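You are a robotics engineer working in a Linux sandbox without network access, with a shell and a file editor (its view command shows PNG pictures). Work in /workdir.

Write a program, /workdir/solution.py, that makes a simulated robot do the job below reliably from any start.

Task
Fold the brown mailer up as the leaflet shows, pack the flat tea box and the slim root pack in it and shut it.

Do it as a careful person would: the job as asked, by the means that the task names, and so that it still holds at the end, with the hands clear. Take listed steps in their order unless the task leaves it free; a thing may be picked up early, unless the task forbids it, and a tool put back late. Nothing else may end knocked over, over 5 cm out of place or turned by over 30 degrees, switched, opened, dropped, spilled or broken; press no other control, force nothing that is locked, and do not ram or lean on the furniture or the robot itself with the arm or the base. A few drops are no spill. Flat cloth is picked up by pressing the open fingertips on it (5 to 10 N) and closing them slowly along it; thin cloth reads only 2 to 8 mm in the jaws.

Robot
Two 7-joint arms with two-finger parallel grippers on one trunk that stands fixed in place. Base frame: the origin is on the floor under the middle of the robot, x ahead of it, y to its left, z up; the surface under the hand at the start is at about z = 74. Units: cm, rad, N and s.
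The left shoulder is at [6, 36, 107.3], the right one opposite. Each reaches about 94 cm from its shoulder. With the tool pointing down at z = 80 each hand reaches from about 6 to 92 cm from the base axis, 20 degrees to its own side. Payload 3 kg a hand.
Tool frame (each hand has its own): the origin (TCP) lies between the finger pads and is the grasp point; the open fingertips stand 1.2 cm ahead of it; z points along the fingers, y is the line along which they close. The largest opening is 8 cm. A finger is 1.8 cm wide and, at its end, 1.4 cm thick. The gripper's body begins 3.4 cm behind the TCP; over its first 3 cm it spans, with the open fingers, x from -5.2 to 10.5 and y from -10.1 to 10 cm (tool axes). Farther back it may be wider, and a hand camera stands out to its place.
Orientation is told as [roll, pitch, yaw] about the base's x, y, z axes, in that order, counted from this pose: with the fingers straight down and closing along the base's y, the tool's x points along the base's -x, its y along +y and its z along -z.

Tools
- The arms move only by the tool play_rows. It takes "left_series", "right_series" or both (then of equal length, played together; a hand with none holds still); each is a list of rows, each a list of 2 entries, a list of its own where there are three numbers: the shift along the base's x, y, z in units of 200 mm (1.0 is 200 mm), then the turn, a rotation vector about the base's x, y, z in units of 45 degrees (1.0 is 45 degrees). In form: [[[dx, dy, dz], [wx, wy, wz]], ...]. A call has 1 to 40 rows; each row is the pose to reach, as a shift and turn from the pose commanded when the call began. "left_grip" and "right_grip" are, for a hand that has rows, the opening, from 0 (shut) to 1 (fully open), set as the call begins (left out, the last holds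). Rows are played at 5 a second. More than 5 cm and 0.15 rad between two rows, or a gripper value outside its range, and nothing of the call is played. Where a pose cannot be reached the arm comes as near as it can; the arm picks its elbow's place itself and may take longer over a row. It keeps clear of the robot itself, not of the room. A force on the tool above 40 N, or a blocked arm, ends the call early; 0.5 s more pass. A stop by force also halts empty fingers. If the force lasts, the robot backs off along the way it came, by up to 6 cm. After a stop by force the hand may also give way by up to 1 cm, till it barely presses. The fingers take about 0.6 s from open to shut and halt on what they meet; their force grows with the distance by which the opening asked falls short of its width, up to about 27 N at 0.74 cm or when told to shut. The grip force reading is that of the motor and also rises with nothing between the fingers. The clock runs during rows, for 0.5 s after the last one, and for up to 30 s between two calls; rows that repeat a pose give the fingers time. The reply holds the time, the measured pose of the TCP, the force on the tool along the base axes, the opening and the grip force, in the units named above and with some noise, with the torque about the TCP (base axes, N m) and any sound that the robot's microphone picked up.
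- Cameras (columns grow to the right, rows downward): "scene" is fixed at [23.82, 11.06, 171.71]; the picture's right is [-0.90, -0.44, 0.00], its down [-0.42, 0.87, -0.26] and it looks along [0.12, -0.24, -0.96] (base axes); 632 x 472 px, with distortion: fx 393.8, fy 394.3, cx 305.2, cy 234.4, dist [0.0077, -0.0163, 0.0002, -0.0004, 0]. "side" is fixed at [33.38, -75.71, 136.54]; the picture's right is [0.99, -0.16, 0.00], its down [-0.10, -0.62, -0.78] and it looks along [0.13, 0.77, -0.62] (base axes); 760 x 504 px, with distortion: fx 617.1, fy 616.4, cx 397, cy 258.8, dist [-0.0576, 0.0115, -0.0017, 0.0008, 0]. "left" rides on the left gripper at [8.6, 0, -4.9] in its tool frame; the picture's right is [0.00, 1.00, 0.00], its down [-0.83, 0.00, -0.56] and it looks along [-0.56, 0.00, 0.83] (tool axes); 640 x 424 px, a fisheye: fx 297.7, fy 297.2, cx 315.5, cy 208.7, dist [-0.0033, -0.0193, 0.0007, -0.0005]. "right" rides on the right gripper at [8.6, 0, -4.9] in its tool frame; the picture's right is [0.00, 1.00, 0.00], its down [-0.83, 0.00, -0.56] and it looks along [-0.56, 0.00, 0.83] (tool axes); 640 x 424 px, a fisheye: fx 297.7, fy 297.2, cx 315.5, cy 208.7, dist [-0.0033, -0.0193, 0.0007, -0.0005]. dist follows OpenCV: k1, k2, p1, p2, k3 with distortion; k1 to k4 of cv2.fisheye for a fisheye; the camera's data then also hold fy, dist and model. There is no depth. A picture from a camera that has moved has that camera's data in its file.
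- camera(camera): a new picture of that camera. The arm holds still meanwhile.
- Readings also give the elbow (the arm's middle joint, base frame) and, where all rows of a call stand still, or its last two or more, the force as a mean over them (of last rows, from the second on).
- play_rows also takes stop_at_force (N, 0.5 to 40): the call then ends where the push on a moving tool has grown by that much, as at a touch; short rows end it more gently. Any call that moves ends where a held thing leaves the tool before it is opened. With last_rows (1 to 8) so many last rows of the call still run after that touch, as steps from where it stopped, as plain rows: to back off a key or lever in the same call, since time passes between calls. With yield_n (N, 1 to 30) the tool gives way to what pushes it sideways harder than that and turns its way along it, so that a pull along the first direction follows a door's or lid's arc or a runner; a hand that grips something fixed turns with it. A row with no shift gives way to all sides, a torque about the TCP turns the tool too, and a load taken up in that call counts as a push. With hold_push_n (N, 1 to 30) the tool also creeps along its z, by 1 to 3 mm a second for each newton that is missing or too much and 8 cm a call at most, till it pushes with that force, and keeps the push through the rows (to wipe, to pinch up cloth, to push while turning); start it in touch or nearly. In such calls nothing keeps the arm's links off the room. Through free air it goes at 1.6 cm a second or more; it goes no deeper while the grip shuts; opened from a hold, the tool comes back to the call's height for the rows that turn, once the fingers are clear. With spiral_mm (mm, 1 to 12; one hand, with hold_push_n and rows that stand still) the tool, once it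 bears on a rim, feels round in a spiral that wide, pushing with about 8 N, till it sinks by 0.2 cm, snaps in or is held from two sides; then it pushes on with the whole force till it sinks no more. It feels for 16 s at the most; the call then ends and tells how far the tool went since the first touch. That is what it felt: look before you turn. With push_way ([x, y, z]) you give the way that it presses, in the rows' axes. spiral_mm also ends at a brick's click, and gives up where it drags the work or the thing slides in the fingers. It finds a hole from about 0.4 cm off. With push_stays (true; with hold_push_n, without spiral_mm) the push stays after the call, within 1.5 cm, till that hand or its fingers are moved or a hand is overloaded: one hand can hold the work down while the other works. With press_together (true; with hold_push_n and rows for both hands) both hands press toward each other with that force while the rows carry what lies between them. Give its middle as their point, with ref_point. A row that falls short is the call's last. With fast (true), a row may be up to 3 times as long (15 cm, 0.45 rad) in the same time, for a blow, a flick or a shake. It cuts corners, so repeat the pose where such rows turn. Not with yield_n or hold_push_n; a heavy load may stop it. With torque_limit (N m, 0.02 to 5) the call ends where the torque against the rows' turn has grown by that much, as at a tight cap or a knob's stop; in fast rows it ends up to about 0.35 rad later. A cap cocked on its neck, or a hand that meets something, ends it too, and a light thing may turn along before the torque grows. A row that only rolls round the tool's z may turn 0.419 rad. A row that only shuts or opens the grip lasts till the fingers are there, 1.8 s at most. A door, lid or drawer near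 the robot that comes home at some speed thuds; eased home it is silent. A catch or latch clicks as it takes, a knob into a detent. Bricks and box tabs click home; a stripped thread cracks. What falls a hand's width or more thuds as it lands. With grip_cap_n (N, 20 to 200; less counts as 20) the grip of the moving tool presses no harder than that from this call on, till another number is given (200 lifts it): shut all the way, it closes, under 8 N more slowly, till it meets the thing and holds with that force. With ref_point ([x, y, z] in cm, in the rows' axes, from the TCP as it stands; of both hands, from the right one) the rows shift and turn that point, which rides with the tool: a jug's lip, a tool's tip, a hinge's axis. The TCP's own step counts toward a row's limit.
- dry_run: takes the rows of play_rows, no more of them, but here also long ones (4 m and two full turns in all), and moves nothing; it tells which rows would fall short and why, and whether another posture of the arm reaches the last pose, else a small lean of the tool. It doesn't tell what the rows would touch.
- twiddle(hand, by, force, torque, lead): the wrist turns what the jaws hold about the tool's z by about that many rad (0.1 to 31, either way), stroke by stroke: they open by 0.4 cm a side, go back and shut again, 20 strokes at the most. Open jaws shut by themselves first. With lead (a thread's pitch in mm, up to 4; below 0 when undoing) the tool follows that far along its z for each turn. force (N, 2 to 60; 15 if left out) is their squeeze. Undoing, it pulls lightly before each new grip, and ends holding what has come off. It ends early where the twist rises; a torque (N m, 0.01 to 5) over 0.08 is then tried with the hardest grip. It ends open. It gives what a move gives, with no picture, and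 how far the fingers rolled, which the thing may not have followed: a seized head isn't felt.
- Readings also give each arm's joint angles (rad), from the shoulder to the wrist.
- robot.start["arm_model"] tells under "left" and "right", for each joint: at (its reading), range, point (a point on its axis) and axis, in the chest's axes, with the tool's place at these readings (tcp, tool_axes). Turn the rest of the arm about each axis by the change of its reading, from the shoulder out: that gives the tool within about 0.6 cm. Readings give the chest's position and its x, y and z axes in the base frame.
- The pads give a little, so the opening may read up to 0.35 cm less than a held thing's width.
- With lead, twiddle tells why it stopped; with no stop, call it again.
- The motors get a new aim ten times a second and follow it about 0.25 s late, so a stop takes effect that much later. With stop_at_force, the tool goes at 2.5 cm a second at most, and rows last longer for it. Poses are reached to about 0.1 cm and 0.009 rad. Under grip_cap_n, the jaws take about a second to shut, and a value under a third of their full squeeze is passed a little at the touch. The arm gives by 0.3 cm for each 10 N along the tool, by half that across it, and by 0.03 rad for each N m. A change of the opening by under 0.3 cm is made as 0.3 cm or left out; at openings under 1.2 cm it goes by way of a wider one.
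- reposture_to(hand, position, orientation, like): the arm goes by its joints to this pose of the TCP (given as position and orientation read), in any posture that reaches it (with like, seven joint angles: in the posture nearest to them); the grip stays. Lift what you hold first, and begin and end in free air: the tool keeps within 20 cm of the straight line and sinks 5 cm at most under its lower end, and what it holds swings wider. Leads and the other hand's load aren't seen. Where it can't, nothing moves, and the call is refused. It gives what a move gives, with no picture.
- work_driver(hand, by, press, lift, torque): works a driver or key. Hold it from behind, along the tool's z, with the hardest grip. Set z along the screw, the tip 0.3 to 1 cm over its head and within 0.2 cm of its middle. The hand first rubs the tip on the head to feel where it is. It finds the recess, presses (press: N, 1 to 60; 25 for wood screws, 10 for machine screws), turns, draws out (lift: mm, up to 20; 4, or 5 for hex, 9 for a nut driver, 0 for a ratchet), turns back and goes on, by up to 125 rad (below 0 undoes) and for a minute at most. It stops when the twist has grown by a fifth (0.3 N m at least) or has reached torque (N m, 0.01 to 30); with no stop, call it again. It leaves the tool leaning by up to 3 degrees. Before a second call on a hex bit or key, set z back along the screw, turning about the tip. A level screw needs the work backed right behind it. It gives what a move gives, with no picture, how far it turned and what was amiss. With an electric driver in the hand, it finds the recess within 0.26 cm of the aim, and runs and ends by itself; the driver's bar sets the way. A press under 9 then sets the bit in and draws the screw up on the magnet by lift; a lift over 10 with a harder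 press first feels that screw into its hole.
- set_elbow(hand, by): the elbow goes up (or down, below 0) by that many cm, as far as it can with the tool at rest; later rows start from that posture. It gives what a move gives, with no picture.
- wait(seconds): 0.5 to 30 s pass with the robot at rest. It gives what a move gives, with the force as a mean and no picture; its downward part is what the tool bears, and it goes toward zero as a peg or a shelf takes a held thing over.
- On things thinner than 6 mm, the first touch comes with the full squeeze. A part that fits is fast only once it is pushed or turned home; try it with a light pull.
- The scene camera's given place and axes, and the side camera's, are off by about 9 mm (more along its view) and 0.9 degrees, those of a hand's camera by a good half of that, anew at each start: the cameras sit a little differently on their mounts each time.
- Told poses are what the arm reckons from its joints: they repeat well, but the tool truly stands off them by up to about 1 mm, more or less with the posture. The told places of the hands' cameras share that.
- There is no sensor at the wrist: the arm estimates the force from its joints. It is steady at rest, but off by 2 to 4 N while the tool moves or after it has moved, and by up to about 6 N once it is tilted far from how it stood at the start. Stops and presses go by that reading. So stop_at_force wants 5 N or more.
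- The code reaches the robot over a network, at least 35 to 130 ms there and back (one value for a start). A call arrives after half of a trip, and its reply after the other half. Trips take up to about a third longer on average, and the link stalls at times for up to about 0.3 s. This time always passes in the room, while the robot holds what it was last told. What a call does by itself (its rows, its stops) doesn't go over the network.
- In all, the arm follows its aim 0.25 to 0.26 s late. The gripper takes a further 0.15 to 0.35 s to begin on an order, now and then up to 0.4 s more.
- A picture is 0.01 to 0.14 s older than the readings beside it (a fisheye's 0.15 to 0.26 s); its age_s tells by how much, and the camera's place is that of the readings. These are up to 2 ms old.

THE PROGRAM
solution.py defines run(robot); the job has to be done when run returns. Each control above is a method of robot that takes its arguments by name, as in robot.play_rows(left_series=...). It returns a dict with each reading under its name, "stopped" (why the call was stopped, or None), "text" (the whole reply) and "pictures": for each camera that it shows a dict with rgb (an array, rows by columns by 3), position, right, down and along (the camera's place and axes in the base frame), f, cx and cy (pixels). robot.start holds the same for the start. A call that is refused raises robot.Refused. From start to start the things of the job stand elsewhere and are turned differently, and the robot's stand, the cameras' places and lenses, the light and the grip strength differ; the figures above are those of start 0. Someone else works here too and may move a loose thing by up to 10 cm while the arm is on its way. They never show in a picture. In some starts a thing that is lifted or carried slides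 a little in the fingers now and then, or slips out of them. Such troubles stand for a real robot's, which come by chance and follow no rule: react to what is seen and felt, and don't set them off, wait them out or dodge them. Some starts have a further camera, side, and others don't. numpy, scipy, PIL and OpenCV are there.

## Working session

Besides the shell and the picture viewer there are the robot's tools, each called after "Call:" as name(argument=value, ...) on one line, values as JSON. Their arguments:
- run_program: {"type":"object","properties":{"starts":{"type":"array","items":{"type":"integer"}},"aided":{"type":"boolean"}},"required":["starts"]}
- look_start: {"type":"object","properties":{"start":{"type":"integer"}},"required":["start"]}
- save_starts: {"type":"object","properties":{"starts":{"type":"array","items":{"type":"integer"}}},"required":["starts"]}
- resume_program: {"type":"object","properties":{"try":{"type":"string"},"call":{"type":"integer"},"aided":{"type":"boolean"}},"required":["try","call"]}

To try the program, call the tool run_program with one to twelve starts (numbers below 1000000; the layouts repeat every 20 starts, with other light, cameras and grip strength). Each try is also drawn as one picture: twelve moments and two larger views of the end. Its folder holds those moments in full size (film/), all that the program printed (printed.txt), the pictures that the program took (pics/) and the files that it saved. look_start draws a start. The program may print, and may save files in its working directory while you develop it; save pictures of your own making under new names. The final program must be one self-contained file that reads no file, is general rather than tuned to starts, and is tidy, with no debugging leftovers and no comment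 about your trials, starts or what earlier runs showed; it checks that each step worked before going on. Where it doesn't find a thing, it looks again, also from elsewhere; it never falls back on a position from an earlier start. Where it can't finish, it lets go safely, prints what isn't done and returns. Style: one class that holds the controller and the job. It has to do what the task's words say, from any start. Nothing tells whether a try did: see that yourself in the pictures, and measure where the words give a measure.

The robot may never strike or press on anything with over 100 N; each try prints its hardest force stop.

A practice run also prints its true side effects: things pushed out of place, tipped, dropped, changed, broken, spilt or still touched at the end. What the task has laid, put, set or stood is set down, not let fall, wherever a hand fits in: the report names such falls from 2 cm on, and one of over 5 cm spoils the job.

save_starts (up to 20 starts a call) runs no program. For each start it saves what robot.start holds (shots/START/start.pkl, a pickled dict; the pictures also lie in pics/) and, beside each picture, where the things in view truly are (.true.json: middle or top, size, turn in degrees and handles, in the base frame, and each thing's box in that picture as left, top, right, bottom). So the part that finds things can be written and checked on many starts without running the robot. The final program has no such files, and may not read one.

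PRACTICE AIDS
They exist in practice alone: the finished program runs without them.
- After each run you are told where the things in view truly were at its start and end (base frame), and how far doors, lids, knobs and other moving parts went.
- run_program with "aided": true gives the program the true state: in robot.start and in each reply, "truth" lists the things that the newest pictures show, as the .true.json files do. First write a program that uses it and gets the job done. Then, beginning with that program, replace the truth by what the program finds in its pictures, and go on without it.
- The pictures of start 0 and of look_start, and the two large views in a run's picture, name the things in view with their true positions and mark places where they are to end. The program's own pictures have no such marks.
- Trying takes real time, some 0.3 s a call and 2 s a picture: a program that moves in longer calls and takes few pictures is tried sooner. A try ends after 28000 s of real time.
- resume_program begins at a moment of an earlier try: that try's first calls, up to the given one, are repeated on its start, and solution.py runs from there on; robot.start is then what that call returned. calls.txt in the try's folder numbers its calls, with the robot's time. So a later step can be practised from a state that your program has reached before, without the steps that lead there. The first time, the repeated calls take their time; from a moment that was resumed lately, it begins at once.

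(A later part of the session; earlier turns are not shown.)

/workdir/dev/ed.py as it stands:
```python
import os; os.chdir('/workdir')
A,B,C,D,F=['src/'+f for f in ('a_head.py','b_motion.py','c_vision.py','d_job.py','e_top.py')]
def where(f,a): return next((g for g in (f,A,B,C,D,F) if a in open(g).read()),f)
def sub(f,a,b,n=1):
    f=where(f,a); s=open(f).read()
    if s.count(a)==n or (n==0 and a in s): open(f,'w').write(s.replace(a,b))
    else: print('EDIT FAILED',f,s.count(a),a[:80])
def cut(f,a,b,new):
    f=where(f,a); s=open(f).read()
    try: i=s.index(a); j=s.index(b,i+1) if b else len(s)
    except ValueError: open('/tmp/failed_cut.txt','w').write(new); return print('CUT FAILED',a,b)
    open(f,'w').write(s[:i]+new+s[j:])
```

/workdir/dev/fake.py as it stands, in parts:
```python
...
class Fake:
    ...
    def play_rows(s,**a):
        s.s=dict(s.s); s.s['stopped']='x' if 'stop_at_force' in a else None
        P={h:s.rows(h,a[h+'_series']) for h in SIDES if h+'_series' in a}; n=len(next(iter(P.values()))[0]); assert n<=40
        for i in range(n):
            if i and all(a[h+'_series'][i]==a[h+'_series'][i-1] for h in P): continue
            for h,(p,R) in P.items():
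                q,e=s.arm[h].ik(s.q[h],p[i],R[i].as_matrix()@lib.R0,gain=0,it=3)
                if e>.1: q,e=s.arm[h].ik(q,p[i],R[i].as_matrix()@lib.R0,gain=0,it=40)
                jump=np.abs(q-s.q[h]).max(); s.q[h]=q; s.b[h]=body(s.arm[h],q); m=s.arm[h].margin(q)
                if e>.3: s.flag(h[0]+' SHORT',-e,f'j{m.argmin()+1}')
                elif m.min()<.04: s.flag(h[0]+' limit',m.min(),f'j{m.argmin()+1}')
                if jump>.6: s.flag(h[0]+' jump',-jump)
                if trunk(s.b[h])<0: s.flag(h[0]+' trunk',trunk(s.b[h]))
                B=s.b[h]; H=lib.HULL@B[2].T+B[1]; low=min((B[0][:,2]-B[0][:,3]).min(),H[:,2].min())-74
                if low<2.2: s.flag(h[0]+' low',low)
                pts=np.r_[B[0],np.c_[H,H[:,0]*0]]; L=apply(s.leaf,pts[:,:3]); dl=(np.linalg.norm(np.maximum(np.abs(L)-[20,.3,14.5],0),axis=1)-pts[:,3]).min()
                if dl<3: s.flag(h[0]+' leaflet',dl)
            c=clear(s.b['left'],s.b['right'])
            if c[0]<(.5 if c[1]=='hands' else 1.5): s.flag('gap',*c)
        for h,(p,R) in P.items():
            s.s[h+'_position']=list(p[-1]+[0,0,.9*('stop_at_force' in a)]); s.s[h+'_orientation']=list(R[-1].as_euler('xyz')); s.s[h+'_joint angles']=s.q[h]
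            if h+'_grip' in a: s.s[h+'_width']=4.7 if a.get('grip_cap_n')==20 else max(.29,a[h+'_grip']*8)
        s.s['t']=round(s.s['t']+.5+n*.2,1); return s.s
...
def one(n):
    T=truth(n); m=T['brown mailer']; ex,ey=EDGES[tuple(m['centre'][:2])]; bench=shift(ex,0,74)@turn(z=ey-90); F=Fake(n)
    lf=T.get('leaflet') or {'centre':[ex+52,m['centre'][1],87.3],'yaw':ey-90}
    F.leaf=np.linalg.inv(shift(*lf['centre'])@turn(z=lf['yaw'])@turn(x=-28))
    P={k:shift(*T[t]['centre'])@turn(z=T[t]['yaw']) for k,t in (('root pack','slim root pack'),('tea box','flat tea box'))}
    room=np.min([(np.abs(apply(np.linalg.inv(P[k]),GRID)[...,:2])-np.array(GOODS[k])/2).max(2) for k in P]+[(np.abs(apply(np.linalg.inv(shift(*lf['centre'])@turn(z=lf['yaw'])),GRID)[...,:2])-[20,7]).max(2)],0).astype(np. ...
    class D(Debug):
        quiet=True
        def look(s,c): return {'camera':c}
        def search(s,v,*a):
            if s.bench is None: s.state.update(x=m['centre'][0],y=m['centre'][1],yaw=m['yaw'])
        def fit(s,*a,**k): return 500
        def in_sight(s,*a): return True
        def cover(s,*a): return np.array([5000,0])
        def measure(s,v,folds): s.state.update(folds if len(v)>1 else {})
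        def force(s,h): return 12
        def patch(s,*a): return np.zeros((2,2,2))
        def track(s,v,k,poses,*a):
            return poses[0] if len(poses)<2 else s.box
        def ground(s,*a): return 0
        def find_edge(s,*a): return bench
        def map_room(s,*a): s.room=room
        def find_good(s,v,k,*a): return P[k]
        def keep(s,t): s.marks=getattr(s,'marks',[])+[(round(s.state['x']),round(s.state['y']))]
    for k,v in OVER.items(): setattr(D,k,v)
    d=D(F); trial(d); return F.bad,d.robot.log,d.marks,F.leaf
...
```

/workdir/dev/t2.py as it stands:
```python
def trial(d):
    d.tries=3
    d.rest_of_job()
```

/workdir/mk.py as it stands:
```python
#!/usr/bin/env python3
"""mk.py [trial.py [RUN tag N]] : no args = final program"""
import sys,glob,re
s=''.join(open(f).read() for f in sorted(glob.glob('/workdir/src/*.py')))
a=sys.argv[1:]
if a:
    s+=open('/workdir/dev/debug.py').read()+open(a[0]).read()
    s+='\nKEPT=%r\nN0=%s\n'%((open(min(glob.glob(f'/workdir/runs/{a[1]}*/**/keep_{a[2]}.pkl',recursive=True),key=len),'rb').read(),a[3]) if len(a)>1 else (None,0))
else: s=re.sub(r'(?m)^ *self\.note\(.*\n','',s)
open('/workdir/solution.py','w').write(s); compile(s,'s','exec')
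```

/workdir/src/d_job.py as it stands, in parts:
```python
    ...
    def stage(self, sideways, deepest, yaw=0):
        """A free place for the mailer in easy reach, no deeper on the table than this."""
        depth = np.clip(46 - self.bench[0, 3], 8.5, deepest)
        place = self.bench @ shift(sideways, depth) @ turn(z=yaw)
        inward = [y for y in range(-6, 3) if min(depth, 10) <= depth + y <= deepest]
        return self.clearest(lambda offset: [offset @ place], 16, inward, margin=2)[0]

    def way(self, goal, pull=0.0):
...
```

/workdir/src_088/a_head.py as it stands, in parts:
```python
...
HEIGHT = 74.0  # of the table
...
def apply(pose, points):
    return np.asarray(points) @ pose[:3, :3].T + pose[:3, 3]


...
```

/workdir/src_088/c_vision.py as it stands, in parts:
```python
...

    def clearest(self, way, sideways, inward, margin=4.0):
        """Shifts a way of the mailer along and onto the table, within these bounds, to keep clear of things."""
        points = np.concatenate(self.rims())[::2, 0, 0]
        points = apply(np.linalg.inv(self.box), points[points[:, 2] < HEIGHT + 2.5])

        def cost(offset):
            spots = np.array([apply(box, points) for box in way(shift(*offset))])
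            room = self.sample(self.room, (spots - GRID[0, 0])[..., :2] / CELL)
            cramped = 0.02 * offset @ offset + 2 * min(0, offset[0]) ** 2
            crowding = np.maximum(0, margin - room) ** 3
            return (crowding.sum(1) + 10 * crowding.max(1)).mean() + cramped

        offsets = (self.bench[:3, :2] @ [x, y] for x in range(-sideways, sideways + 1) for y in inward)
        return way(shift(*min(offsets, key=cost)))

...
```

View /workdir/v/m.png

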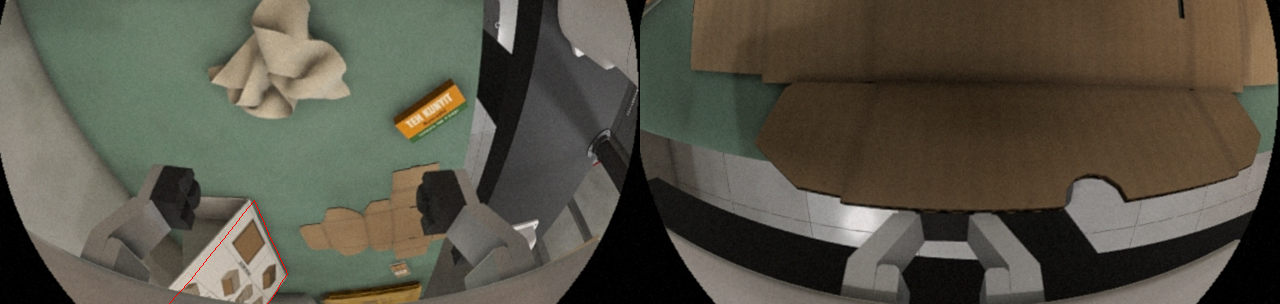

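```bash
cd /workdir && cat > /tmp/e.py <<'EOF'
exec(open('/workdir/dev/ed.py').read())
sub(C,"def clearest(self, way, sideways, inward, margin=4.0):","def clearest(self, way, sideways, inward, margin=4.0, extra=()):")
sub(C,"points = apply(np.linalg.inv(self.box), points[points[:, 2] < HEIGHT + 2.5])","points = np.array([*apply(np.linalg.inv(self.box), points[points[:, 2] < HEIGHT + 2.5]), *extra])")
sub(D,'''"""A free place for the mailer in easy reach, no deeper on the table than this."""''','''"""A free place in easy reach for the mailer and a hand behind its lid, no deeper on the table than this."""''')
sub(D,"        return self.clearest(lambda offset: [offset @ place], 16, inward, margin=2)[0]\n","""        behind = [(x, 18.3, 0) for x in (-6, 0, 6)]
        return self.clearest(lambda offset: [offset @ place], 16, inward, margin=2, extra=behind)[0]
""")
EOF
python3 /tmp/e.py; python3 dev/lf5.py | cut -c1-7,60-120 | grep -E "_(4|26|27|29|33|34|35|36|38) "; sed -i "s/@turn(z=lf\['yaw'\])@turn(x=-28))/@turn(z=lf['yaw'])@shift(y=-2.95)@turn(x=-27))/; s/\[...,:2\])-\[20,7\])/[...,:2])-[21,9.65])/" dev/fake.py; sed -i 's/\[20,.3,14.5\]/[21,.1,14.8]/' dev/post.py; ./mk.py dev/t2.py && timeout 550 python3 dev/post.py 4 6 9 13 14 15 2>&1 | grep -v -E "hull|crease_lid.*lim" | cut -c1-110 | tail -12
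```

```text
085_4   | turn  3.3/ 2.3 via  45  -8 to  46  -8
086_26  | turn  3.6/ 1.9 via  41  -5 to  44  -2
086_29  | turn  3.4/ 2.2 via  43  -0 to  45   1
086_33  | turn  2.9/ 1.8 via  45 -15 to  46  -4
087_27  | turn  3.3/ 2.4 via  41  -3 to  45  -6
087_34  | turn  3.9/ 3.7 via  41  -6 to  45  -8
087_35  | turn  2.9/ 2.5 via  42  -6 to  46  -8
087_36  | turn  4.4/ 3.6 via  45   1 to  46  -2
087_38  | turn  3.2/ 2.1 via  44  -2 to  44  -1
time 847.4 calls 308
fold_ear:770 l leaf x1 14:2.74/36
pick_up:986 l lim x1 6:0.08/4
pick_up:993 l lim x1 6:0.08/4
carry_in:1011 l lim x1 6:0.08/4
raise_lid:1101 r leaf x2 14:0.43/48 4:1.02/46
raise_lid:1102 r leaf x2 14:1.11/48 4:1.71/46
raise_lid:1101 l leaf x4 15:0.00/46 9:0.43/46 6:1.15/48
raise_lid:1102 l leaf x4 15:0.54/46 9:1.12/46 6:1.84/48
```

```bash
cd /workdir && sed -i 's/(x, 18.3, 0)/(x, 19.3, 0)/' src/d_job.py && python3 dev/lf5.py | cut -c1-7,60-120 | grep -E "_(4|26|27|29|33|34|35) "; ./mk.py && awk 'length>120 {print FILENAME": "FNR}' solution.py; grep -c note solution.py; rm -r src_088; cp -r src src_088
```

```text
085_4   | turn  3.8/ 2.2 via  44  -8 to  45  -7
086_26  | turn  3.6/ 1.9 via  41  -5 to  44  -2
086_29  | turn  3.3/ 2.9 via  43   0 to  45   0
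086_33  | turn  2.9/ 1.8 via  45 -15 to  46  -4
087_27  | turn  3.7/ 2.4 via  40  -3 to  44  -6
087_34  | turn  3.7/ 1.5 via  41  -5 to  45 -12
087_35  | turn  3.0/ 2.0 via  42 -10 to  45   0
0
```

Call:
run_program(starts=[55,52,47,54,53,44,46,49,43,40])

```text
start 55: the program ran to its end; ended at 743 s after 337 calls; force stops 0; side effects: none; picture: runs/088_start55/film.png
truly, at the start (base frame, cm): brown mailer middle [35.6, 10.9, 74.1], turned -70.0 degrees; flat tea box middle [33.6, -20.8, 74.8], turned -146.0 degrees; brown mailer inside top [36.0, 11.1, 74.3], turned -70.0 degrees; slim root pack middle [35.6, 38.4, 74.8], turned 104.0 degrees; brown mailer right inner wall middle [41.4, -5.0, 74.1], turned to -0.0 degrees (shut 90.0, open 0.0); brown mailer right wall top middle [40.3, -2.1, 74.1], turned to -0.0 degrees (shut 90.0, open 0.0); brown mailer right back ear middle [45.7, 4.5, 74.1], turned to 0.0 degrees (shut 90.0, open 0.0); brown mailer right outer wall middle [39.2, 0.9, 74.1], turned to -0.0 degrees (shut 90.0, open 0.0); brown mailer right lid wing middle [52.5, 7.8, 74.1], turned to 0.0 degrees (shut 90.0, open 0.0); brown mailer right front ear middle [31.9, -0.5, 74.1], turned to -0.0 degrees (shut 90.0, open 0.0); brown mailer back wall middle [42.7, 13.5, 74.1], turned to -0.0 degrees (shut 90.0, open 0.0); brown mailer left lid wing middle [46.6, 24.2, 74.1], turned to 0.0 degrees (shut 90.0, open 0.0); brown mailer lid middle [49.6, 16.0, 74.1], turned to -0.0 degrees (shut 90.0, open 0.0); muslin middle [52.9, -31.6, 75.8], its own corners [[62.1, -32.6, 74.5], [57.8, -26.0, 74.1], [44.7, -25.3, 74.1], [50.0, -41.4, 74.1]], 23% lying open; brown mailer left back ear middle [39.3, 22.4, 74.1], turned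 to 0.0 degrees (shut 90.0, open 0.0); brown mailer front wall middle [28.6, 8.4, 74.1], turned to 0.0 degrees (shut 90.0, open 0.0)
truly, at the end (base frame, cm): brown mailer middle [44.2, 7.2, 74.1], turned -87.0 degrees; flat tea box middle [44.2, 7.2, 75.1], turned -87.0 degrees; brown mailer inside top [44.6, 7.2, 74.3], turned -87.0 degrees; slim root pack middle [44.5, 6.6, 76.8], turned 94.0 degrees; muslin middle [52.9, -31.6, 75.8], its own corners [[62.1, -32.6, 74.5], [57.8, -26.0, 74.1], [44.7, -25.3, 74.1], [50.0, -41.4, 74.1]], 23% lying open; basket middle [39.9, -52.9, 76.5], turned -88.0 degrees; steel platter middle [57.4, -52.4, 75.2], turned -88.0 degrees; brown mailer left wall top middle [43.8, 14.7, 79.9], turned to 90.2 degrees (shut 90.0, open 0.0); brown mailer left outer wall middle [43.8, 15.0, 77.0], turned to 89.5 degrees (shut 90.0, open 0.0); brown mailer left back ear middle [46.4, 14.8, 76.8], turned to 89.4 degrees (shut 90.0, open 0.0); brown mailer left inner wall middle [43.8, 14.3, 77.1], turned to 89.1 degrees (shut 90.0, open 0.0); brown mailer left lid wing middle [44.0, 13.7, 77.6], turned to 93.2 degrees (shut 90.0, open 0.0); brown mailer left front ear middle [41.1, 14.5, 76.9], turned to 89.4 degrees (shut 90.0, open 0.0); folded yellow t-shirt middle [44.7, 67.9, 76.9], turned -87.0 degrees; folded yellow t-shirt middle [46.4, 68.4, 74.9], turned -90.0 degrees; brown mailer lid middle [44.2, 7.2, 79.6], turned to 91.5 degrees (shut 90.0, open 0.0)
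truly, parts that move: brown mailer right inner wall turns from 90 (shut) to 0 (open) degrees: -0 at the start, -0 to 108.2 on the way, 89.2 at the end; brown mailer right wall top turns from 90 (shut) to 0 (open) degrees: -0 at the start, -3.1 to 99.3 on the way, 90.1 at the end; brown mailer right back ear turns from 90 (shut) to 0 (open) degrees: 0 at the start, -8.2 to 153.5 on the way, 89.4 at the end; brown mailer right outer wall turns from 90 (shut) to 0 (open) degrees: -0 at the start, -0 to 90.4 on the way, 89.5 at the end; brown mailer right lid wing turns from 90 (shut) to 0 (open) degrees: 0 at the start, -1.5 to 160.8 on the way, 89.1 at the end; brown mailer right front ear turns from 90 (shut) to 0 (open) degrees: -0 at the start, -4.7 to 156 on the way, 89.4 at the end; brown mailer back wall turns from 90 (shut) to 0 (open) degrees: -0 at the start, -7.5 to 138.7 on the way, 91.3 at the end; brown mailer left lid wing turns from 90 (shut) to 0 (open) degrees: 0 at the start, 0 to 161.4 on the way, 93.2 at the end
The mailer is folded, packed and shut.

start 52: the program ran to its end; ended at 1266 s after 571 calls; force stops 0; side effects: none; picture: runs/088_start52/film.png
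truly, at the start (base frame, cm): brown mailer middle [45.7, -14.4, 74.1], turned -129.0 degrees; flat tea box middle [42.8, -36.9, 74.8], turned 176.0 degrees; brown mailer inside top [46.0, -14.7, 74.3], turned -129.0 degrees; slim root pack middle [58.4, 11.7, 74.8], turned 59.0 degrees; brown mailer right back ear middle [45.5, -26.4, 74.1], turned to 0.0 degrees (shut 90.0, open 0.0); brown mailer right inner wall middle [35.1, -27.7, 74.1], turned to -0.0 degrees (shut 90.0, open 0.0); brown mailer right wall top middle [37.0, -25.2, 74.1], turned to -0.0 degrees (shut 90.0, open 0.0); brown mailer right outer wall middle [39.0, -22.8, 74.1], turned to -0.0 degrees (shut 90.0, open 0.0); brown mailer right lid wing middle [51.8, -30.5, 74.1], turned to 0.0 degrees (shut 90.0, open 0.0); brown mailer right front ear middle [34.0, -17.2, 74.1], turned to -0.0 degrees (shut 90.0, open 0.0); brown mailer back wall middle [51.6, -19.1, 74.1], turned to -0.0 degrees (shut 90.0, open 0.0); brown mailer lid middle [57.3, -23.7, 74.1], turned to -0.0 degrees (shut 90.0, open 0.0); brown mailer left inner wall middle [56.3, -1.1, 74.1], turned to -0.0 degrees (shut 90.0, open 0.0); brown mailer left wall top middle [54.4, -3.6, 74.1], turned to -0.0 degrees (shut 90.0, open 0.0); brown mailer left front ear middle [45.9, -2.4, 74.1], turned to -0.0 degrees (shut 90.0, open 0.0); brown mailer left outer wall middle [52.4, -6.0, 74.1], turned to -0.0 degrees (shut 90.0, open 0.0)
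truly, at the end (base frame, cm): brown mailer middle [37.8, -24.5, 74.1], turned -95.0 degrees; flat tea box middle [37.6, -24.6, 75.1], turned -97.0 degrees; brown mailer inside top [38.2, -24.5, 74.3], turned -95.0 degrees; slim root pack middle [36.9, -24.3, 76.8], turned 83.0 degrees; brown mailer right lid wing middle [39.1, -31.2, 83.9], turned to 92.4 degrees (shut 90.0, open 0.0); brown mailer tuck flap middle [38.5, -24.5, 89.0], turned to 73.1 degrees (shut 90.0, open 0.0); brown mailer lid middle [41.7, -24.8, 84.3], turned to 8.8 degrees (shut 90.0, open 0.0); brown mailer right wall top middle [37.2, -32.0, 79.9], turned to 90.0 degrees (shut 90.0, open 0.0); brown mailer right back ear middle [39.8, -32.2, 76.8], turned to 89.4 degrees (shut 90.0, open 0.0); brown mailer right outer wall middle [37.1, -32.3, 77.0], turned to 89.5 degrees (shut 90.0, open 0.0); brown mailer right inner wall middle [37.2, -31.6, 77.1], turned to 89.2 degrees (shut 90.0, open 0.0); brown mailer right front ear middle [34.5, -31.8, 76.9], turned to 89.4 degrees (shut 90.0, open 0.0); brown mailer left lid wing middle [40.2, -18.1, 83.9], turned to 92.9 degrees (shut 90.0, open 0.0); brown mailer back wall middle [42.4, -24.9, 77.0], turned to 90.5 degrees (shut 90.0, open 0.0); folded yellow t-shirt middle [62.1, 47.9, 76.9], turned -95.0 degrees; muslin middle [57.3, -51.7, 75.8], its own corners [[66.4, -53.9, 74.5], [63.0, -46.9, 74.1], [50.0, -44.5, 74.1], [53.2, -61.1, 74.1]], 23% lying open
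truly, parts that move: brown mailer right back ear turns from 90 (shut) to 0 (open) degrees: 0 at the start, -11.1 to 140.6 on the way, 89.4 at the end; brown mailer right inner wall turns from 90 (shut) to 0 (open) degrees: -0 at the start, -0 to 109.7 on the way, 89.2 at the end; brown mailer right wall top turns from 90 (shut) to 0 (open) degrees: -0 at the start, -2.9 to 98.3 on the way, 90 at the end; brown mailer right outer wall turns from 90 (shut) to 0 (open) degrees: -0 at the start, -0 to 90.5 on the way, 89.5 at the end; brown mailer right lid wing turns from 90 (shut) to 0 (open) degrees: 0 at the start, 0 to 160.4 on the way, 92.4 at the end; brown mailer right front ear turns from 90 (shut) to 0 (open) degrees: -0 at the start, -6.9 to 152.9 on the way, 89.4 at the end; brown mailer back wall turns from 90 (shut) to 0 (open) degrees: -0 at the start, -7.3 to 140.1 on the way, 90.5 at the end; brown mailer lid turns from 90 (shut) to 0 (open) degrees: -0 at the start, -124.5 to 51 on the way, 8.8 at the end
pack the root pack: it is not to be seen
pack the root pack: it is not to be seen
pack the root pack: it was caught on a wall
fold the left wing: an arm was held up
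shut the lid: an arm was held up
let go: an arm was held up
shut the lid: an arm was held up
shut the lid: an arm was held up
let go: an arm was held up
shut the lid: an arm was held up
shut the lid: an arm was held up
Not done: shut the lid

start 47: the program ran to its end; ended at 736 s after 335 calls; force stops 0; side effects: none; picture: runs/088_start47/film.png
truly, at the start (base frame, cm): brown mailer middle [38.2, 4.0, 74.1], turned -115.0 degrees; flat tea box middle [38.8, -24.9, 74.8], turned -175.0 degrees; brown mailer inside top [38.6, 3.9, 74.3], turned -115.0 degrees; slim root pack middle [42.2, 33.3, 74.8], turned -136.0 degrees; brown mailer left inner wall middle [45.4, 19.4, 74.1], turned to -0.0 degrees (shut 90.0, open 0.0); brown mailer right lid wing middle [48.0, -10.2, 74.1], turned to 0.0 degrees (shut 90.0, open 0.0); brown mailer left wall top middle [44.1, 16.6, 74.1], turned to -0.0 degrees (shut 90.0, open 0.0); brown mailer tuck flap middle [58.0, -5.2, 74.1], turned to -0.0 degrees (shut 90.0, open 0.0); brown mailer lid middle [51.7, -2.2, 74.1], turned to -0.0 degrees (shut 90.0, open 0.0); brown mailer left outer wall middle [42.7, 13.7, 74.1], turned to -0.0 degrees (shut 90.0, open 0.0); brown mailer right back ear middle [40.9, -7.7, 74.1], turned to 0.0 degrees (shut 90.0, open 0.0); brown mailer left front ear middle [35.6, 15.8, 74.1], turned to -0.0 degrees (shut 90.0, open 0.0); brown mailer back wall middle [45.0, 0.9, 74.1], turned to -0.0 degrees (shut 90.0, open 0.0); brown mailer left back ear middle [48.9, 9.5, 74.1], turned to 0.0 degrees (shut 90.0, open 0.0); brown mailer right outer wall middle [33.7, -5.7, 74.1], turned to -0.0 degrees (shut 90.0, open 0.0); brown mailer left lid wing middle [55.3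, 5.7, 74.1], turned to 0.0 degrees (shut 90.0, open 0.0)
truly, at the end (base frame, cm): brown mailer middle [43.1, 7.0, 74.1], turned -88.0 degrees; flat tea box middle [43.2, 6.9, 75.1], turned -88.0 degrees; brown mailer inside top [43.5, 7.0, 74.3], turned -88.0 degrees; slim root pack middle [43.6, 7.1, 76.8], turned -85.0 degrees; muslin middle [50.9, -36.2, 75.8], its own corners [[60.2, -37.4, 74.5], [56.0, -30.8, 74.1], [42.8, -29.8, 74.1], [47.9, -46.0, 74.1]], 23% lying open; steel platter middle [55.1, -57.1, 75.2], turned -89.0 degrees; basket middle [37.6, -57.3, 76.5], turned -89.0 degrees; brown mailer left wall top middle [42.9, 14.5, 79.9], turned to 90.2 degrees (shut 90.0, open 0.0); folded yellow t-shirt middle [44.6, 63.4, 76.9], turned -88.0 degrees; brown mailer left outer wall middle [42.9, 14.8, 77.0], turned to 89.5 degrees (shut 90.0, open 0.0); brown mailer left back ear middle [45.5, 14.6, 76.8], turned to 89.4 degrees (shut 90.0, open 0.0); folded yellow t-shirt middle [46.3, 63.9, 74.9], turned -91.0 degrees; brown mailer left lid wing middle [43.1, 13.6, 77.6], turned to 91.3 degrees (shut 90.0, open 0.0); brown mailer left inner wall middle [42.9, 14.1, 77.1], turned to 89.1 degrees (shut 90.0, open 0.0); brown mailer left front ear middle [40.2, 14.4, 76.9], turned to 89.4 degrees (shut 90.0, open 0.0); brown mailer lid middle [43.2, 7.0, 79.6], turned to 91.5 degrees (shut 90.0, open 0.0)
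truly, parts that move: brown mailer left inner wall turns from 90 (shut) to 0 (open) degrees: -0 at the start, -0 to 109.8 on the way, 89.1 at the end; brown mailer right lid wing turns from 90 (shut) to 0 (open) degrees: 0 at the start, -1.5 to 160.9 on the way, 92.9 at the end; brown mailer left wall top turns from 90 (shut) to 0 (open) degrees: -0 at the start, -1.9 to 98.9 on the way, 90.2 at the end; brown mailer tuck flap turns from 90 (shut) to 0 (open) degrees: -0 at the start, -0.7 to 126.4 on the way, 88 at the end; brown mailer lid turns from 90 (shut) to 0 (open) degrees: -0 at the start, -124.3 to 91.5 on the way, 91.5 at the end; brown mailer left outer wall turns from 90 (shut) to 0 (open) degrees: -0 at the start, -0 to 90.4 on the way, 89.5 at the end; brown mailer right back ear turns from 90 (shut) to 0 (open) degrees: 0 at the start, -10.8 to 159.3 on the way, 89.4 at the end; brown mailer left front ear turns from 90 (shut) to 0 (open) degrees: -0 at the start, -5.6 to 156.6 on the way, 89.4 at the end
The mailer is folded, packed and shut.

start 54: the program ran to its end; ended at 848 s after 382 calls; force stops 2, the hardest at 44 N; side effects: parcel front is still touched; parcel back is still touched; picture: runs/088_start54/film.png
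truly, at the start (base frame, cm): brown mailer middle [44.5, -4.6, 74.1], turned -162.0 degrees; flat tea box middle [35.3, -33.4, 74.8], turned -31.0 degrees; brown mailer inside top [44.6, -5.0, 74.3], turned -162.0 degrees; slim root pack middle [41.2, 25.3, 74.8], turned -9.0 degrees; brown mailer tuck flap middle [51.3, -25.3, 74.1], turned to -0.0 degrees (shut 90.0, open 0.0); muslin middle [51.0, -44.6, 75.8], its own corners [[60.2, -46.0, 74.5], [56.2, -39.3, 74.1], [43.1, -38.1, 74.1], [47.8, -54.3, 74.1]], 23% lying open; brown mailer lid middle [49.1, -18.7, 74.1], turned to -0.0 degrees (shut 90.0, open 0.0); brown mailer right lid wing middle [40.8, -21.4, 74.1], turned to 0.0 degrees (shut 90.0, open 0.0); brown mailer left lid wing middle [57.4, -16.0, 74.1], turned to 0.0 degrees (shut 90.0, open 0.0); leaflet middle [73.8, 2.2, 87.3], turned -77.0 degrees; brown mailer back wall middle [46.8, -11.8, 74.1], turned to -0.0 degrees (shut 90.0, open 0.0); brown mailer right back ear middle [37.8, -14.5, 74.1], turned to 0.0 degrees (shut 90.0, open 0.0); brown mailer left front ear middle [51.3, 5.3, 74.1], turned to -0.0 degrees (shut 90.0, open 0.0); brown mailer left back ear middle [55.8, -8.7, 74.1], turned to 0.0 degrees (shut 90.0, open 0.0); brown mailer left inner wall middle [60.7, 0.6, 74.1], turned to -0.0 degrees (shut 90.0, open 0.0); brown mailer left wall top middle [57.7, -0.3, 74.1], turned to -0.0 degrees (shut 90.0, open 0.0)
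truly, at the end (base frame, cm): brown mailer middle [46.8, -42.1, 95.5], turned -103.0 degrees; flat tea box middle [47.1, -40.2, 96.4], turned -103.0 degrees; brown mailer inside top [47.2, -42.2, 95.6], turned -103.0 degrees; slim root pack middle [41.2, 25.3, 74.8], turned -9.0 degrees; brown mailer left wall top middle [48.2, -34.7, 101.2], turned to 79.1 degrees (shut 90.0, open 0.0); brown mailer left inner wall middle [48.3, -35.1, 98.5], turned to 100.0 degrees (shut 90.0, open 0.0); brown mailer back wall middle [51.6, -43.2, 98.5], turned to 82.1 degrees (shut 90.0, open 0.0); brown mailer front wall middle [41.7, -40.9, 98.0], turned to 81.5 degrees (shut 90.0, open 0.0); brown mailer left outer wall middle [48.4, -34.4, 98.3], turned to 89.5 degrees (shut 90.0, open 0.0); brown mailer left back ear middle [51.3, -35.4, 98.5], turned to 89.3 degrees (shut 90.0, open 0.0); brown mailer left front ear middle [45.4, -34.0, 98.2], turned to 89.3 degrees (shut 90.0, open 0.0); brown mailer right inner wall middle [45.0, -49.0, 98.5], turned to 100.3 degrees (shut 90.0, open 0.0); brown mailer right wall top middle [44.8, -49.3, 101.2], turned to 78.8 degrees (shut 90.0, open 0.0); brown mailer lid middle [56.1, -44.2, 102.3], turned to -73.8 degrees (shut 90.0, open 0.0); brown mailer right outer wall middle [44.9, -49.7, 98.3], turned to 89.5 degrees (shut 90.0, open 0.0); brown mailer right back ear middle [47.9, -50.0, 98.6], turned to 89.3 degrees (shut 90.0, open 0.0)
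truly, parts that move: brown mailer tuck flap turns from 90 (shut) to 0 (open) degrees: -0 at the start, -0.2 to 126.7 on the way, 71 at the end; brown mailer lid turns from 90 (shut) to 0 (open) degrees: -0 at the start, -124.9 to -0 on the way, -73.8 at the end; brown mailer right lid wing turns from 90 (shut) to 0 (open) degrees: 0 at the start, 0 to 0 on the way, 0 at the end; brown mailer left lid wing turns from 90 (shut) to 0 (open) degrees: 0 at the start, -0.7 to 0 on the way, -0.7 at the end; brown mailer back wall turns from 90 (shut) to 0 (open) degrees: -0 at the start, -7.3 to 140.5 on the way, 82.1 at the end; brown mailer right back ear turns from 90 (shut) to 0 (open) degrees: 0 at the start, -12.1 to 139.9 on the way, 89.3 at the end; brown mailer left front ear turns from 90 (shut) to 0 (open) degrees: -0 at the start, -8.6 to 155.9 on the way, 89.3 at the end; brown mailer left back ear turns from 90 (shut) to 0 (open) degrees: 0 at the start, -12.1 to 152.6 on the way, 89.3 at the end
pack the tea box: it is not to be seen
pack the tea box: an arm was held up
let go: an arm was held up
pack the tea box: the card is not between the fingers
pack the tea box: an arm was held up
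pack the tea box: an arm was held up
let go: an arm was held up
Not done: pack the tea box, pack the root pack, fold the left wing, fold the right wing, raise the lid, shut the lid

start 53: the program ran to its end; ended at 740 s after 339 calls; force stops 0; side effects: none; picture: runs/088_start53/film.png
truly, at the start (base frame, cm): brown mailer middle [44.6, 13.6, 74.1], turned -68.0 degrees; flat tea box middle [36.0, -13.3, 74.8], turned 58.0 degrees; brown mailer inside top [45.0, 13.8, 74.3], turned -68.0 degrees; slim root pack middle [40.2, 43.9, 74.8], turned 124.0 degrees; brown mailer left inner wall middle [38.1, 29.3, 74.1], turned to -0.0 degrees (shut 90.0, open 0.0); brown mailer left back ear middle [47.8, 25.2, 74.1], turned to 0.0 degrees (shut 90.0, open 0.0); brown mailer left wall top middle [39.3, 26.5, 74.1], turned to -0.0 degrees (shut 90.0, open 0.0); brown mailer left lid wing middle [55.0, 27.3, 74.1], turned to 0.0 degrees (shut 90.0, open 0.0); brown mailer left outer wall middle [40.5, 23.5, 74.1], turned to -0.0 degrees (shut 90.0, open 0.0); brown mailer left front ear middle [34.2, 19.6, 74.1], turned to -0.0 degrees (shut 90.0, open 0.0); brown mailer back wall middle [51.5, 16.5, 74.1], turned to -0.0 degrees (shut 90.0, open 0.0); brown mailer lid middle [58.3, 19.2, 74.1], turned to -0.0 degrees (shut 90.0, open 0.0); brown mailer tuck flap middle [64.8, 21.9, 74.1], turned to -0.0 degrees (shut 90.0, open 0.0); brown mailer right inner wall middle [51.0, -2.1, 74.1], turned to -0.0 degrees (shut 90.0, open 0.0); brown mailer right wall top middle [49.9, 0.8, 74.1], turned to -0.0 degrees (shut 90.0, open 0.0); brown mailer right back ear middle [55.0, 7.6, 74.1], turned to 0.0 degrees (shut 90.0, open 0.0)
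truly, at the end (base frame, cm): brown mailer middle [46.1, 2.6, 74.1], turned -87.0 degrees; flat tea box middle [46.1, 2.5, 75.1], turned 92.0 degrees; brown mailer inside top [46.5, 2.6, 74.3], turned -87.0 degrees; slim root pack middle [46.5, 2.2, 76.8], turned 94.0 degrees; basket middle [42.7, -47.9, 76.5], turned -87.0 degrees; steel platter middle [60.2, -47.0, 75.2], turned -87.0 degrees; muslin middle [55.2, -26.1, 75.6], its own corners [[64.5, -26.9, 74.4], [60.1, -20.6, 74.1], [46.5, -19.6, 74.3], [52.5, -36.0, 74.1]], 24% lying open; brown mailer left wall top middle [45.7, 10.1, 79.9], turned to 89.9 degrees (shut 90.0, open 0.0); brown mailer left outer wall middle [45.7, 10.5, 77.0], turned to 89.5 degrees (shut 90.0, open 0.0); brown mailer left back ear middle [48.3, 10.2, 76.8], turned to 89.4 degrees (shut 90.0, open 0.0); brown mailer left inner wall middle [45.7, 9.7, 77.1], turned to 89.4 degrees (shut 90.0, open 0.0); brown mailer left lid wing middle [45.9, 9.2, 77.6], turned to 93.4 degrees (shut 90.0, open 0.0); brown mailer left front ear middle [43.0, 10.0, 76.9], turned to 89.4 degrees (shut 90.0, open 0.0); small balance middle [55.0, -68.8, 77.2], turned -87.0 degrees; folded yellow t-shirt middle [44.9, 73.0, 76.9], turned -86.0 degrees; brown mailer right wall top middle [46.4, -4.9, 79.9], turned to 90.4 degrees (shut 90.0, open 0.0)
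truly, parts that move: brown mailer left inner wall turns from 90 (shut) to 0 (open) degrees: -0 at the start, -0 to 110.9 on the way, 89.4 at the end; brown mailer left back ear turns from 90 (shut) to 0 (open) degrees: 0 at the start, -10.3 to 139 on the way, 89.4 at the end; brown mailer left wall top turns from 90 (shut) to 0 (open) degrees: -0 at the start, -3 to 97.7 on the way, 89.9 at the end; brown mailer left lid wing turns from 90 (shut) to 0 (open) degrees: 0 at the start, 0 to 161.5 on the way, 93.4 at the end; brown mailer left outer wall turns from 90 (shut) to 0 (open) degrees: -0 at the start, -0 to 90.5 on the way, 89.5 at the end; brown mailer left front ear turns from 90 (shut) to 0 (open) degrees: -0 at the start, -7.5 to 153.8 on the way, 89.4 at the end; brown mailer back wall turns from 90 (shut) to 0 (open) degrees: -0 at the start, -7.2 to 139.7 on the way, 91.3 at the end; brown mailer lid turns from 90 (shut) to 0 (open) degrees: -0 at the start, -124.5 to 91.5 on the way, 91.5 at the end
The mailer is folded, packed and shut.

start 44: the program ran to its end; ended at 739 s after 335 calls; force stops 0; side effects: none; picture: runs/088_start44/film.png
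truly, at the start (base frame, cm): brown mailer middle [44.4, -8.7, 74.2], turned -76.0 degrees; flat tea box middle [39.5, -33.8, 74.8], turned -168.0 degrees; brown mailer inside top [44.7, -8.6, 74.3], turned -76.0 degrees; slim root pack middle [44.6, 17.1, 74.8], turned 179.0 degrees; brown mailer right inner wall middle [48.4, -25.2, 74.2], turned to 0.0 degrees (shut 90.0, open 0.0); brown mailer right wall top middle [47.7, -22.2, 74.2], turned to 0.0 degrees (shut 90.0, open 0.0); brown mailer right outer wall middle [46.9, -19.1, 74.2], turned to -0.0 degrees (shut 90.0, open 0.0); brown mailer right front ear middle [39.5, -19.7, 74.2], turned to -0.0 degrees (shut 90.0, open 0.0); brown mailer right back ear middle [53.8, -16.2, 74.2], turned to -0.0 degrees (shut 90.0, open 0.0); brown mailer left back ear middle [49.2, 2.3, 74.2], turned to 0.0 degrees (shut 90.0, open 0.0); brown mailer left wall top middle [41.0, 4.8, 74.2], turned to 0.0 degrees (shut 90.0, open 0.0); brown mailer left outer wall middle [41.8, 1.7, 74.2], turned to -0.0 degrees (shut 90.0, open 0.0); brown mailer left inner wall middle [40.3, 7.8, 74.2], turned to 0.0 degrees (shut 90.0, open 0.0); brown mailer left lid wing middle [56.7, 3.3, 74.2], turned to -0.0 degrees (shut 90.0, open 0.0); brown mailer front wall middle [37.1, -10.5, 74.2], turned to 0.0 degrees (shut 90.0, open 0.0); brown mailer back wall middle [51.7, -6.9, 74.2], turned to -0.0 degrees (shut 90.0, open 0.0)
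truly, at the end (base frame, cm): brown mailer middle [46.0, -7.4, 74.1], turned -96.0 degrees; flat tea box middle [45.8, -7.2, 75.1], turned -95.0 degrees; brown mailer inside top [46.4, -7.4, 74.3], turned -96.0 degrees; slim root pack middle [46.3, -7.9, 76.8], turned 83.0 degrees; folded yellow t-shirt middle [53.3, 46.6, 76.9], turned -96.0 degrees; folded yellow t-shirt middle [55.0, 46.9, 74.9], turned -98.0 degrees; muslin middle [46.4, -52.9, 75.8], its own corners [[55.4, -55.3, 74.5], [52.2, -48.2, 74.1], [39.3, -45.5, 74.1], [42.2, -62.2, 74.1]], 23% lying open; brown mailer right wall top middle [45.1, -14.8, 79.9], turned to 90.1 degrees (shut 90.0, open 0.0); brown mailer right outer wall middle [45.1, -15.2, 77.0], turned to 89.5 degrees (shut 90.0, open 0.0); brown mailer right back ear middle [47.7, -15.1, 76.8], turned to 89.4 degrees (shut 90.0, open 0.0); brown mailer right lid wing middle [45.4, -14.0, 77.6], turned to 90.8 degrees (shut 90.0, open 0.0); brown mailer right inner wall middle [45.2, -14.5, 77.1], turned to 89.2 degrees (shut 90.0, open 0.0); brown mailer right front ear middle [42.5, -14.5, 76.9], turned to 89.4 degrees (shut 90.0, open 0.0); brown mailer lid middle [46.0, -7.4, 79.6], turned to 91.5 degrees (shut 90.0, open 0.0); leaflet middle [75.1, -18.4, 87.3], turned -110.0 degrees; brown mailer back wall middle [50.5, -7.9, 77.0], turned to 91.3 degrees (shut 90.0, open 0.0)
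truly, parts that move: brown mailer right inner wall turns from 90 (shut) to 0 (open) degrees: 0 at the start, 0 to 110.1 on the way, 89.2 at the end; brown mailer right wall top turns from 90 (shut) to 0 (open) degrees: 0 at the start, -2.9 to 99 on the way, 90.1 at the end; brown mailer right outer wall turns from 90 (shut) to 0 (open) degrees: -0 at the start, -0.1 to 90.5 on the way, 89.5 at the end; brown mailer right front ear turns from 90 (shut) to 0 (open) degrees: -0 at the start, -10.8 to 155.2 on the way, 89.4 at the end; brown mailer right back ear turns from 90 (shut) to 0 (open) degrees: -0 at the start, -10.5 to 139.3 on the way, 89.4 at the end; brown mailer left back ear turns from 90 (shut) to 0 (open) degrees: 0 at the start, -10.5 to 157.2 on the way, 89.4 at the end; brown mailer left wall top turns from 90 (shut) to 0 (open) degrees: 0 at the start, -3.1 to 99.3 on the way, 90.2 at the end; brown mailer left outer wall turns from 90 (shut) to 0 (open) degrees: -0 at the start, -0 to 90.5 on the way, 89.5 at the end
The mailer is folded, packed and shut.

start 46: the program ran to its end; ended at 839 s after 382 calls; force stops 1, the hardest at 40 N; side effects: none; picture: runs/088_start46/film.png
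truly, at the start (base frame, cm): brown mailer middle [39.9, 6.3, 74.1], turned -73.0 degrees; flat tea box middle [41.6, -23.1, 74.8], turned 170.0 degrees; brown mailer inside top [40.3, 6.4, 74.3], turned -73.0 degrees; slim root pack middle [31.0, 31.3, 74.8], turned -119.0 degrees; brown mailer left inner wall middle [34.9, 22.5, 74.1], turned to -0.0 degrees (shut 90.0, open 0.0); brown mailer left back ear middle [44.1, 17.5, 74.1], turned to 0.0 degrees (shut 90.0, open 0.0); brown mailer left wall top middle [35.8, 19.5, 74.1], turned to -0.0 degrees (shut 90.0, open 0.0); brown mailer left lid wing middle [51.4, 19.0, 74.1], turned to 0.0 degrees (shut 90.0, open 0.0); brown mailer left outer wall middle [36.7, 16.5, 74.1], turned to -0.0 degrees (shut 90.0, open 0.0); brown mailer right inner wall middle [44.9, -9.9, 74.1], turned to -0.0 degrees (shut 90.0, open 0.0); brown mailer right wall top middle [44.0, -7.0, 74.1], turned to -0.0 degrees (shut 90.0, open 0.0); muslin middle [50.6, -37.8, 75.8], its own corners [[59.9, -38.9, 74.5], [55.6, -32.3, 74.1], [42.4, -31.6, 74.1], [47.7, -47.6, 74.1]], 23% lying open; brown mailer right outer wall middle [43.0, -3.9, 74.1], turned to -0.0 degrees (shut 90.0, open 0.0); brown mailer right back ear middle [49.7, -0.6, 74.1], turned to 0.0 degrees (shut 90.0, open 0.0); brown mailer left front ear middle [30.1, 13.2, 74.1], turned to -0.0 degrees (shut 90.0, open 0.0); brown mailer back wall middle [47.1, 8.5, 74.1], turned to -0.0 degrees (shut 90.0, open 0.0)
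truly, at the end (base frame, cm): brown mailer middle [45.3, 1.0, 74.1], turned -88.0 degrees; flat tea box middle [46.1, 1.0, 75.1], turned 92.0 degrees; brown mailer inside top [45.7, 1.0, 74.3], turned -88.0 degrees; slim root pack middle [44.8, 0.7, 76.8], turned -98.0 degrees; muslin middle [50.6, -37.8, 75.8], its own corners [[59.9, -38.9, 74.5], [55.6, -32.3, 74.1], [42.4, -31.6, 74.1], [47.7, -47.6, 74.1]], 23% lying open; folded yellow t-shirt middle [42.6, 61.6, 76.9], turned -87.0 degrees; steel platter middle [55.1, -58.7, 75.2], turned -88.0 degrees; basket middle [37.6, -59.2, 76.5], turned -88.0 degrees; folded yellow t-shirt middle [44.3, 62.2, 74.9], turned -90.0 degrees; brown mailer left wall top middle [45.1, 8.5, 79.8], turned to 90.6 degrees (shut 90.0, open 0.0); brown mailer left outer wall middle [45.1, 8.8, 77.0], turned to 89.5 degrees (shut 90.0, open 0.0); brown mailer left back ear middle [47.7, 8.6, 76.8], turned to 89.4 degrees (shut 90.0, open 0.0); brown mailer right wall top middle [45.5, -6.5, 79.8], turned to 90.6 degrees (shut 90.0, open 0.0); brown mailer left inner wall middle [45.1, 8.1, 77.1], turned to 88.7 degrees (shut 90.0, open 0.0); brown mailer left front ear middle [42.4, 8.4, 76.9], turned to 89.4 degrees (shut 90.0, open 0.0); brown mailer left lid wing middle [45.3, 7.6, 77.6], turned to 93.1 degrees (shut 90.0, open 0.0)
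truly, parts that move: brown mailer left inner wall turns from 90 (shut) to 0 (open) degrees: -0 at the start, -0 to 108.9 on the way, 88.7 at the end; brown mailer left back ear turns from 90 (shut) to 0 (open) degrees: 0 at the start, -11.3 to 138.1 on the way, 89.4 at the end; brown mailer left wall top turns from 90 (shut) to 0 (open) degrees: -0 at the start, -2.6 to 99 on the way, 90.6 at the end; brown mailer left lid wing turns from 90 (shut) to 0 (open) degrees: 0 at the start, 0 to 161 on the way, 93.1 at the end; brown mailer left outer wall turns from 90 (shut) to 0 (open) degrees: -0 at the start, -0 to 90.4 on the way, 89.5 at the end; brown mailer right inner wall turns from 90 (shut) to 0 (open) degrees: -0 at the start, -0 to 108.6 on the way, 88.7 at the end; brown mailer right wall top turns from 90 (shut) to 0 (open) degrees: -0 at the start, -3 to 99.1 on the way, 90.6 at the end; brown mailer right outer wall turns from 90 (shut) to 0 (open) degrees: -0 at the start, -0 to 90.5 on the way, 89.5 at the end
stand the front wall up: an arm was held up
pack the root pack: an arm was held up
The mailer is folded, packed and shut.

start 49: the program ran to its end; ended at 798 s after 364 calls; force stops 0; side effects: none; picture: runs/088_start49/film.png
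truly, at the start (base frame, cm): brown mailer middle [37.5, 3.2, 74.1], turned -119.0 degrees; flat tea box middle [33.0, -25.6, 74.8], turned 7.0 degrees; brown mailer inside top [37.8, 3.0, 74.3], turned -119.0 degrees; slim root pack middle [34.5, 26.5, 74.8], turned 161.0 degrees; brown mailer right lid wing middle [46.3, -11.6, 74.1], turned to 0.0 degrees (shut 90.0, open 0.0); brown mailer tuck flap middle [56.6, -7.3, 74.1], turned to -0.0 degrees (shut 90.0, open 0.0); brown mailer lid middle [50.5, -3.9, 74.1], turned to -0.0 degrees (shut 90.0, open 0.0); brown mailer left inner wall middle [45.6, 18.1, 74.1], turned to -0.0 degrees (shut 90.0, open 0.0); brown mailer right back ear middle [39.4, -8.7, 74.1], turned to 0.0 degrees (shut 90.0, open 0.0); muslin middle [45.7, -40.3, 75.8], its own corners [[54.7, -42.6, 74.5], [51.4, -35.5, 74.1], [38.4, -33.1, 74.1], [41.6, -49.7, 74.1]], 23% lying open; brown mailer left wall top middle [44.1, 15.4, 74.1], turned to -0.0 degrees (shut 90.0, open 0.0); leaflet middle [78.5, 3.6, 87.3], turned -107.0 degrees; brown mailer back wall middle [44.1, -0.4, 74.1], turned to -0.0 degrees (shut 90.0, open 0.0); brown mailer left back ear middle [48.5, 8.0, 74.1], turned to 0.0 degrees (shut 90.0, open 0.0); brown mailer left outer wall middle [42.6, 12.6, 74.1], turned to -0.0 degrees (shut 90.0, open 0.0); brown mailer left lid wing middle [54.7, 3.8, 74.1], turned to 0.0 degrees (shut 90.0, open 0.0)
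truly, at the end (base frame, cm): brown mailer middle [45.3, 0.7, 74.1], turned -95.0 degrees; flat tea box middle [45.5, 0.8, 75.1], turned 83.0 degrees; brown mailer inside top [45.7, 0.7, 74.3], turned -95.0 degrees; slim root pack middle [46.2, 0.8, 76.8], turned 95.0 degrees; muslin middle [45.7, -40.3, 75.8], its own corners [[54.7, -42.6, 74.5], [51.4, -35.5, 74.1], [38.4, -33.1, 74.1], [41.6, -49.7, 74.1]], 23% lying open; folded yellow t-shirt middle [50.8, 59.3, 76.9], turned -95.0 degrees; folded yellow t-shirt middle [52.6, 59.6, 74.9], turned -97.0 degrees; steel platter middle [47.5, -61.6, 75.2], turned -96.0 degrees; basket middle [30.1, -59.8, 76.5], turned -96.0 degrees; brown mailer left wall top middle [46.0, 8.2, 79.9], turned to 89.7 degrees (shut 90.0, open 0.0); brown mailer right wall top middle [44.6, -6.8, 79.8], turned to 90.6 degrees (shut 90.0, open 0.0); brown mailer left outer wall middle [46.0, 8.5, 77.0], turned to 89.5 degrees (shut 90.0, open 0.0); brown mailer left front ear middle [43.3, 8.4, 76.9], turned to 89.4 degrees (shut 90.0, open 0.0); brown mailer left inner wall middle [45.9, 7.8, 77.1], turned to 89.6 degrees (shut 90.0, open 0.0); brown mailer left back ear middle [48.5, 8.0, 76.8], turned to 89.4 degrees (shut 90.0, open 0.0); brown mailer left lid wing middle [46.0, 7.3, 77.6], turned to 92.5 degrees (shut 90.0, open 0.0)
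truly, parts that move: brown mailer right lid wing turns from 90 (shut) to 0 (open) degrees: 0 at the start, -1.5 to 160.9 on the way, 93.1 at the end; brown mailer tuck flap turns from 90 (shut) to 0 (open) degrees: -0 at the start, -0 to 127.4 on the way, 88.1 at the end; brown mailer lid turns from 90 (shut) to 0 (open) degrees: -0 at the start, -123.7 to 91.5 on the way, 91.5 at the end; brown mailer left inner wall turns from 90 (shut) to 0 (open) degrees: -0 at the start, -0 to 111.7 on the way, 89.6 at the end; brown mailer right back ear turns from 90 (shut) to 0 (open) degrees: 0 at the start, -9.6 to 155.2 on the way, 89.4 at the end; brown mailer left wall top turns from 90 (shut) to 0 (open) degrees: -0 at the start, -2.7 to 99 on the way, 89.7 at the end; brown mailer back wall turns from 90 (shut) to 0 (open) degrees: -0 at the start, -7.4 to 139.4 on the way, 91.3 at the end; brown mailer left back ear turns from 90 (shut) to 0 (open) degrees: 0 at the start, -9.6 to 140.9 on the way, 89.4 at the end
pack the tea box: it has been moved
The mailer is folded, packed and shut.

start 43: the program ran to its end; ended at 783 s after 353 calls; force stops 0; side effects: none; picture: runs/088_start43/film.png
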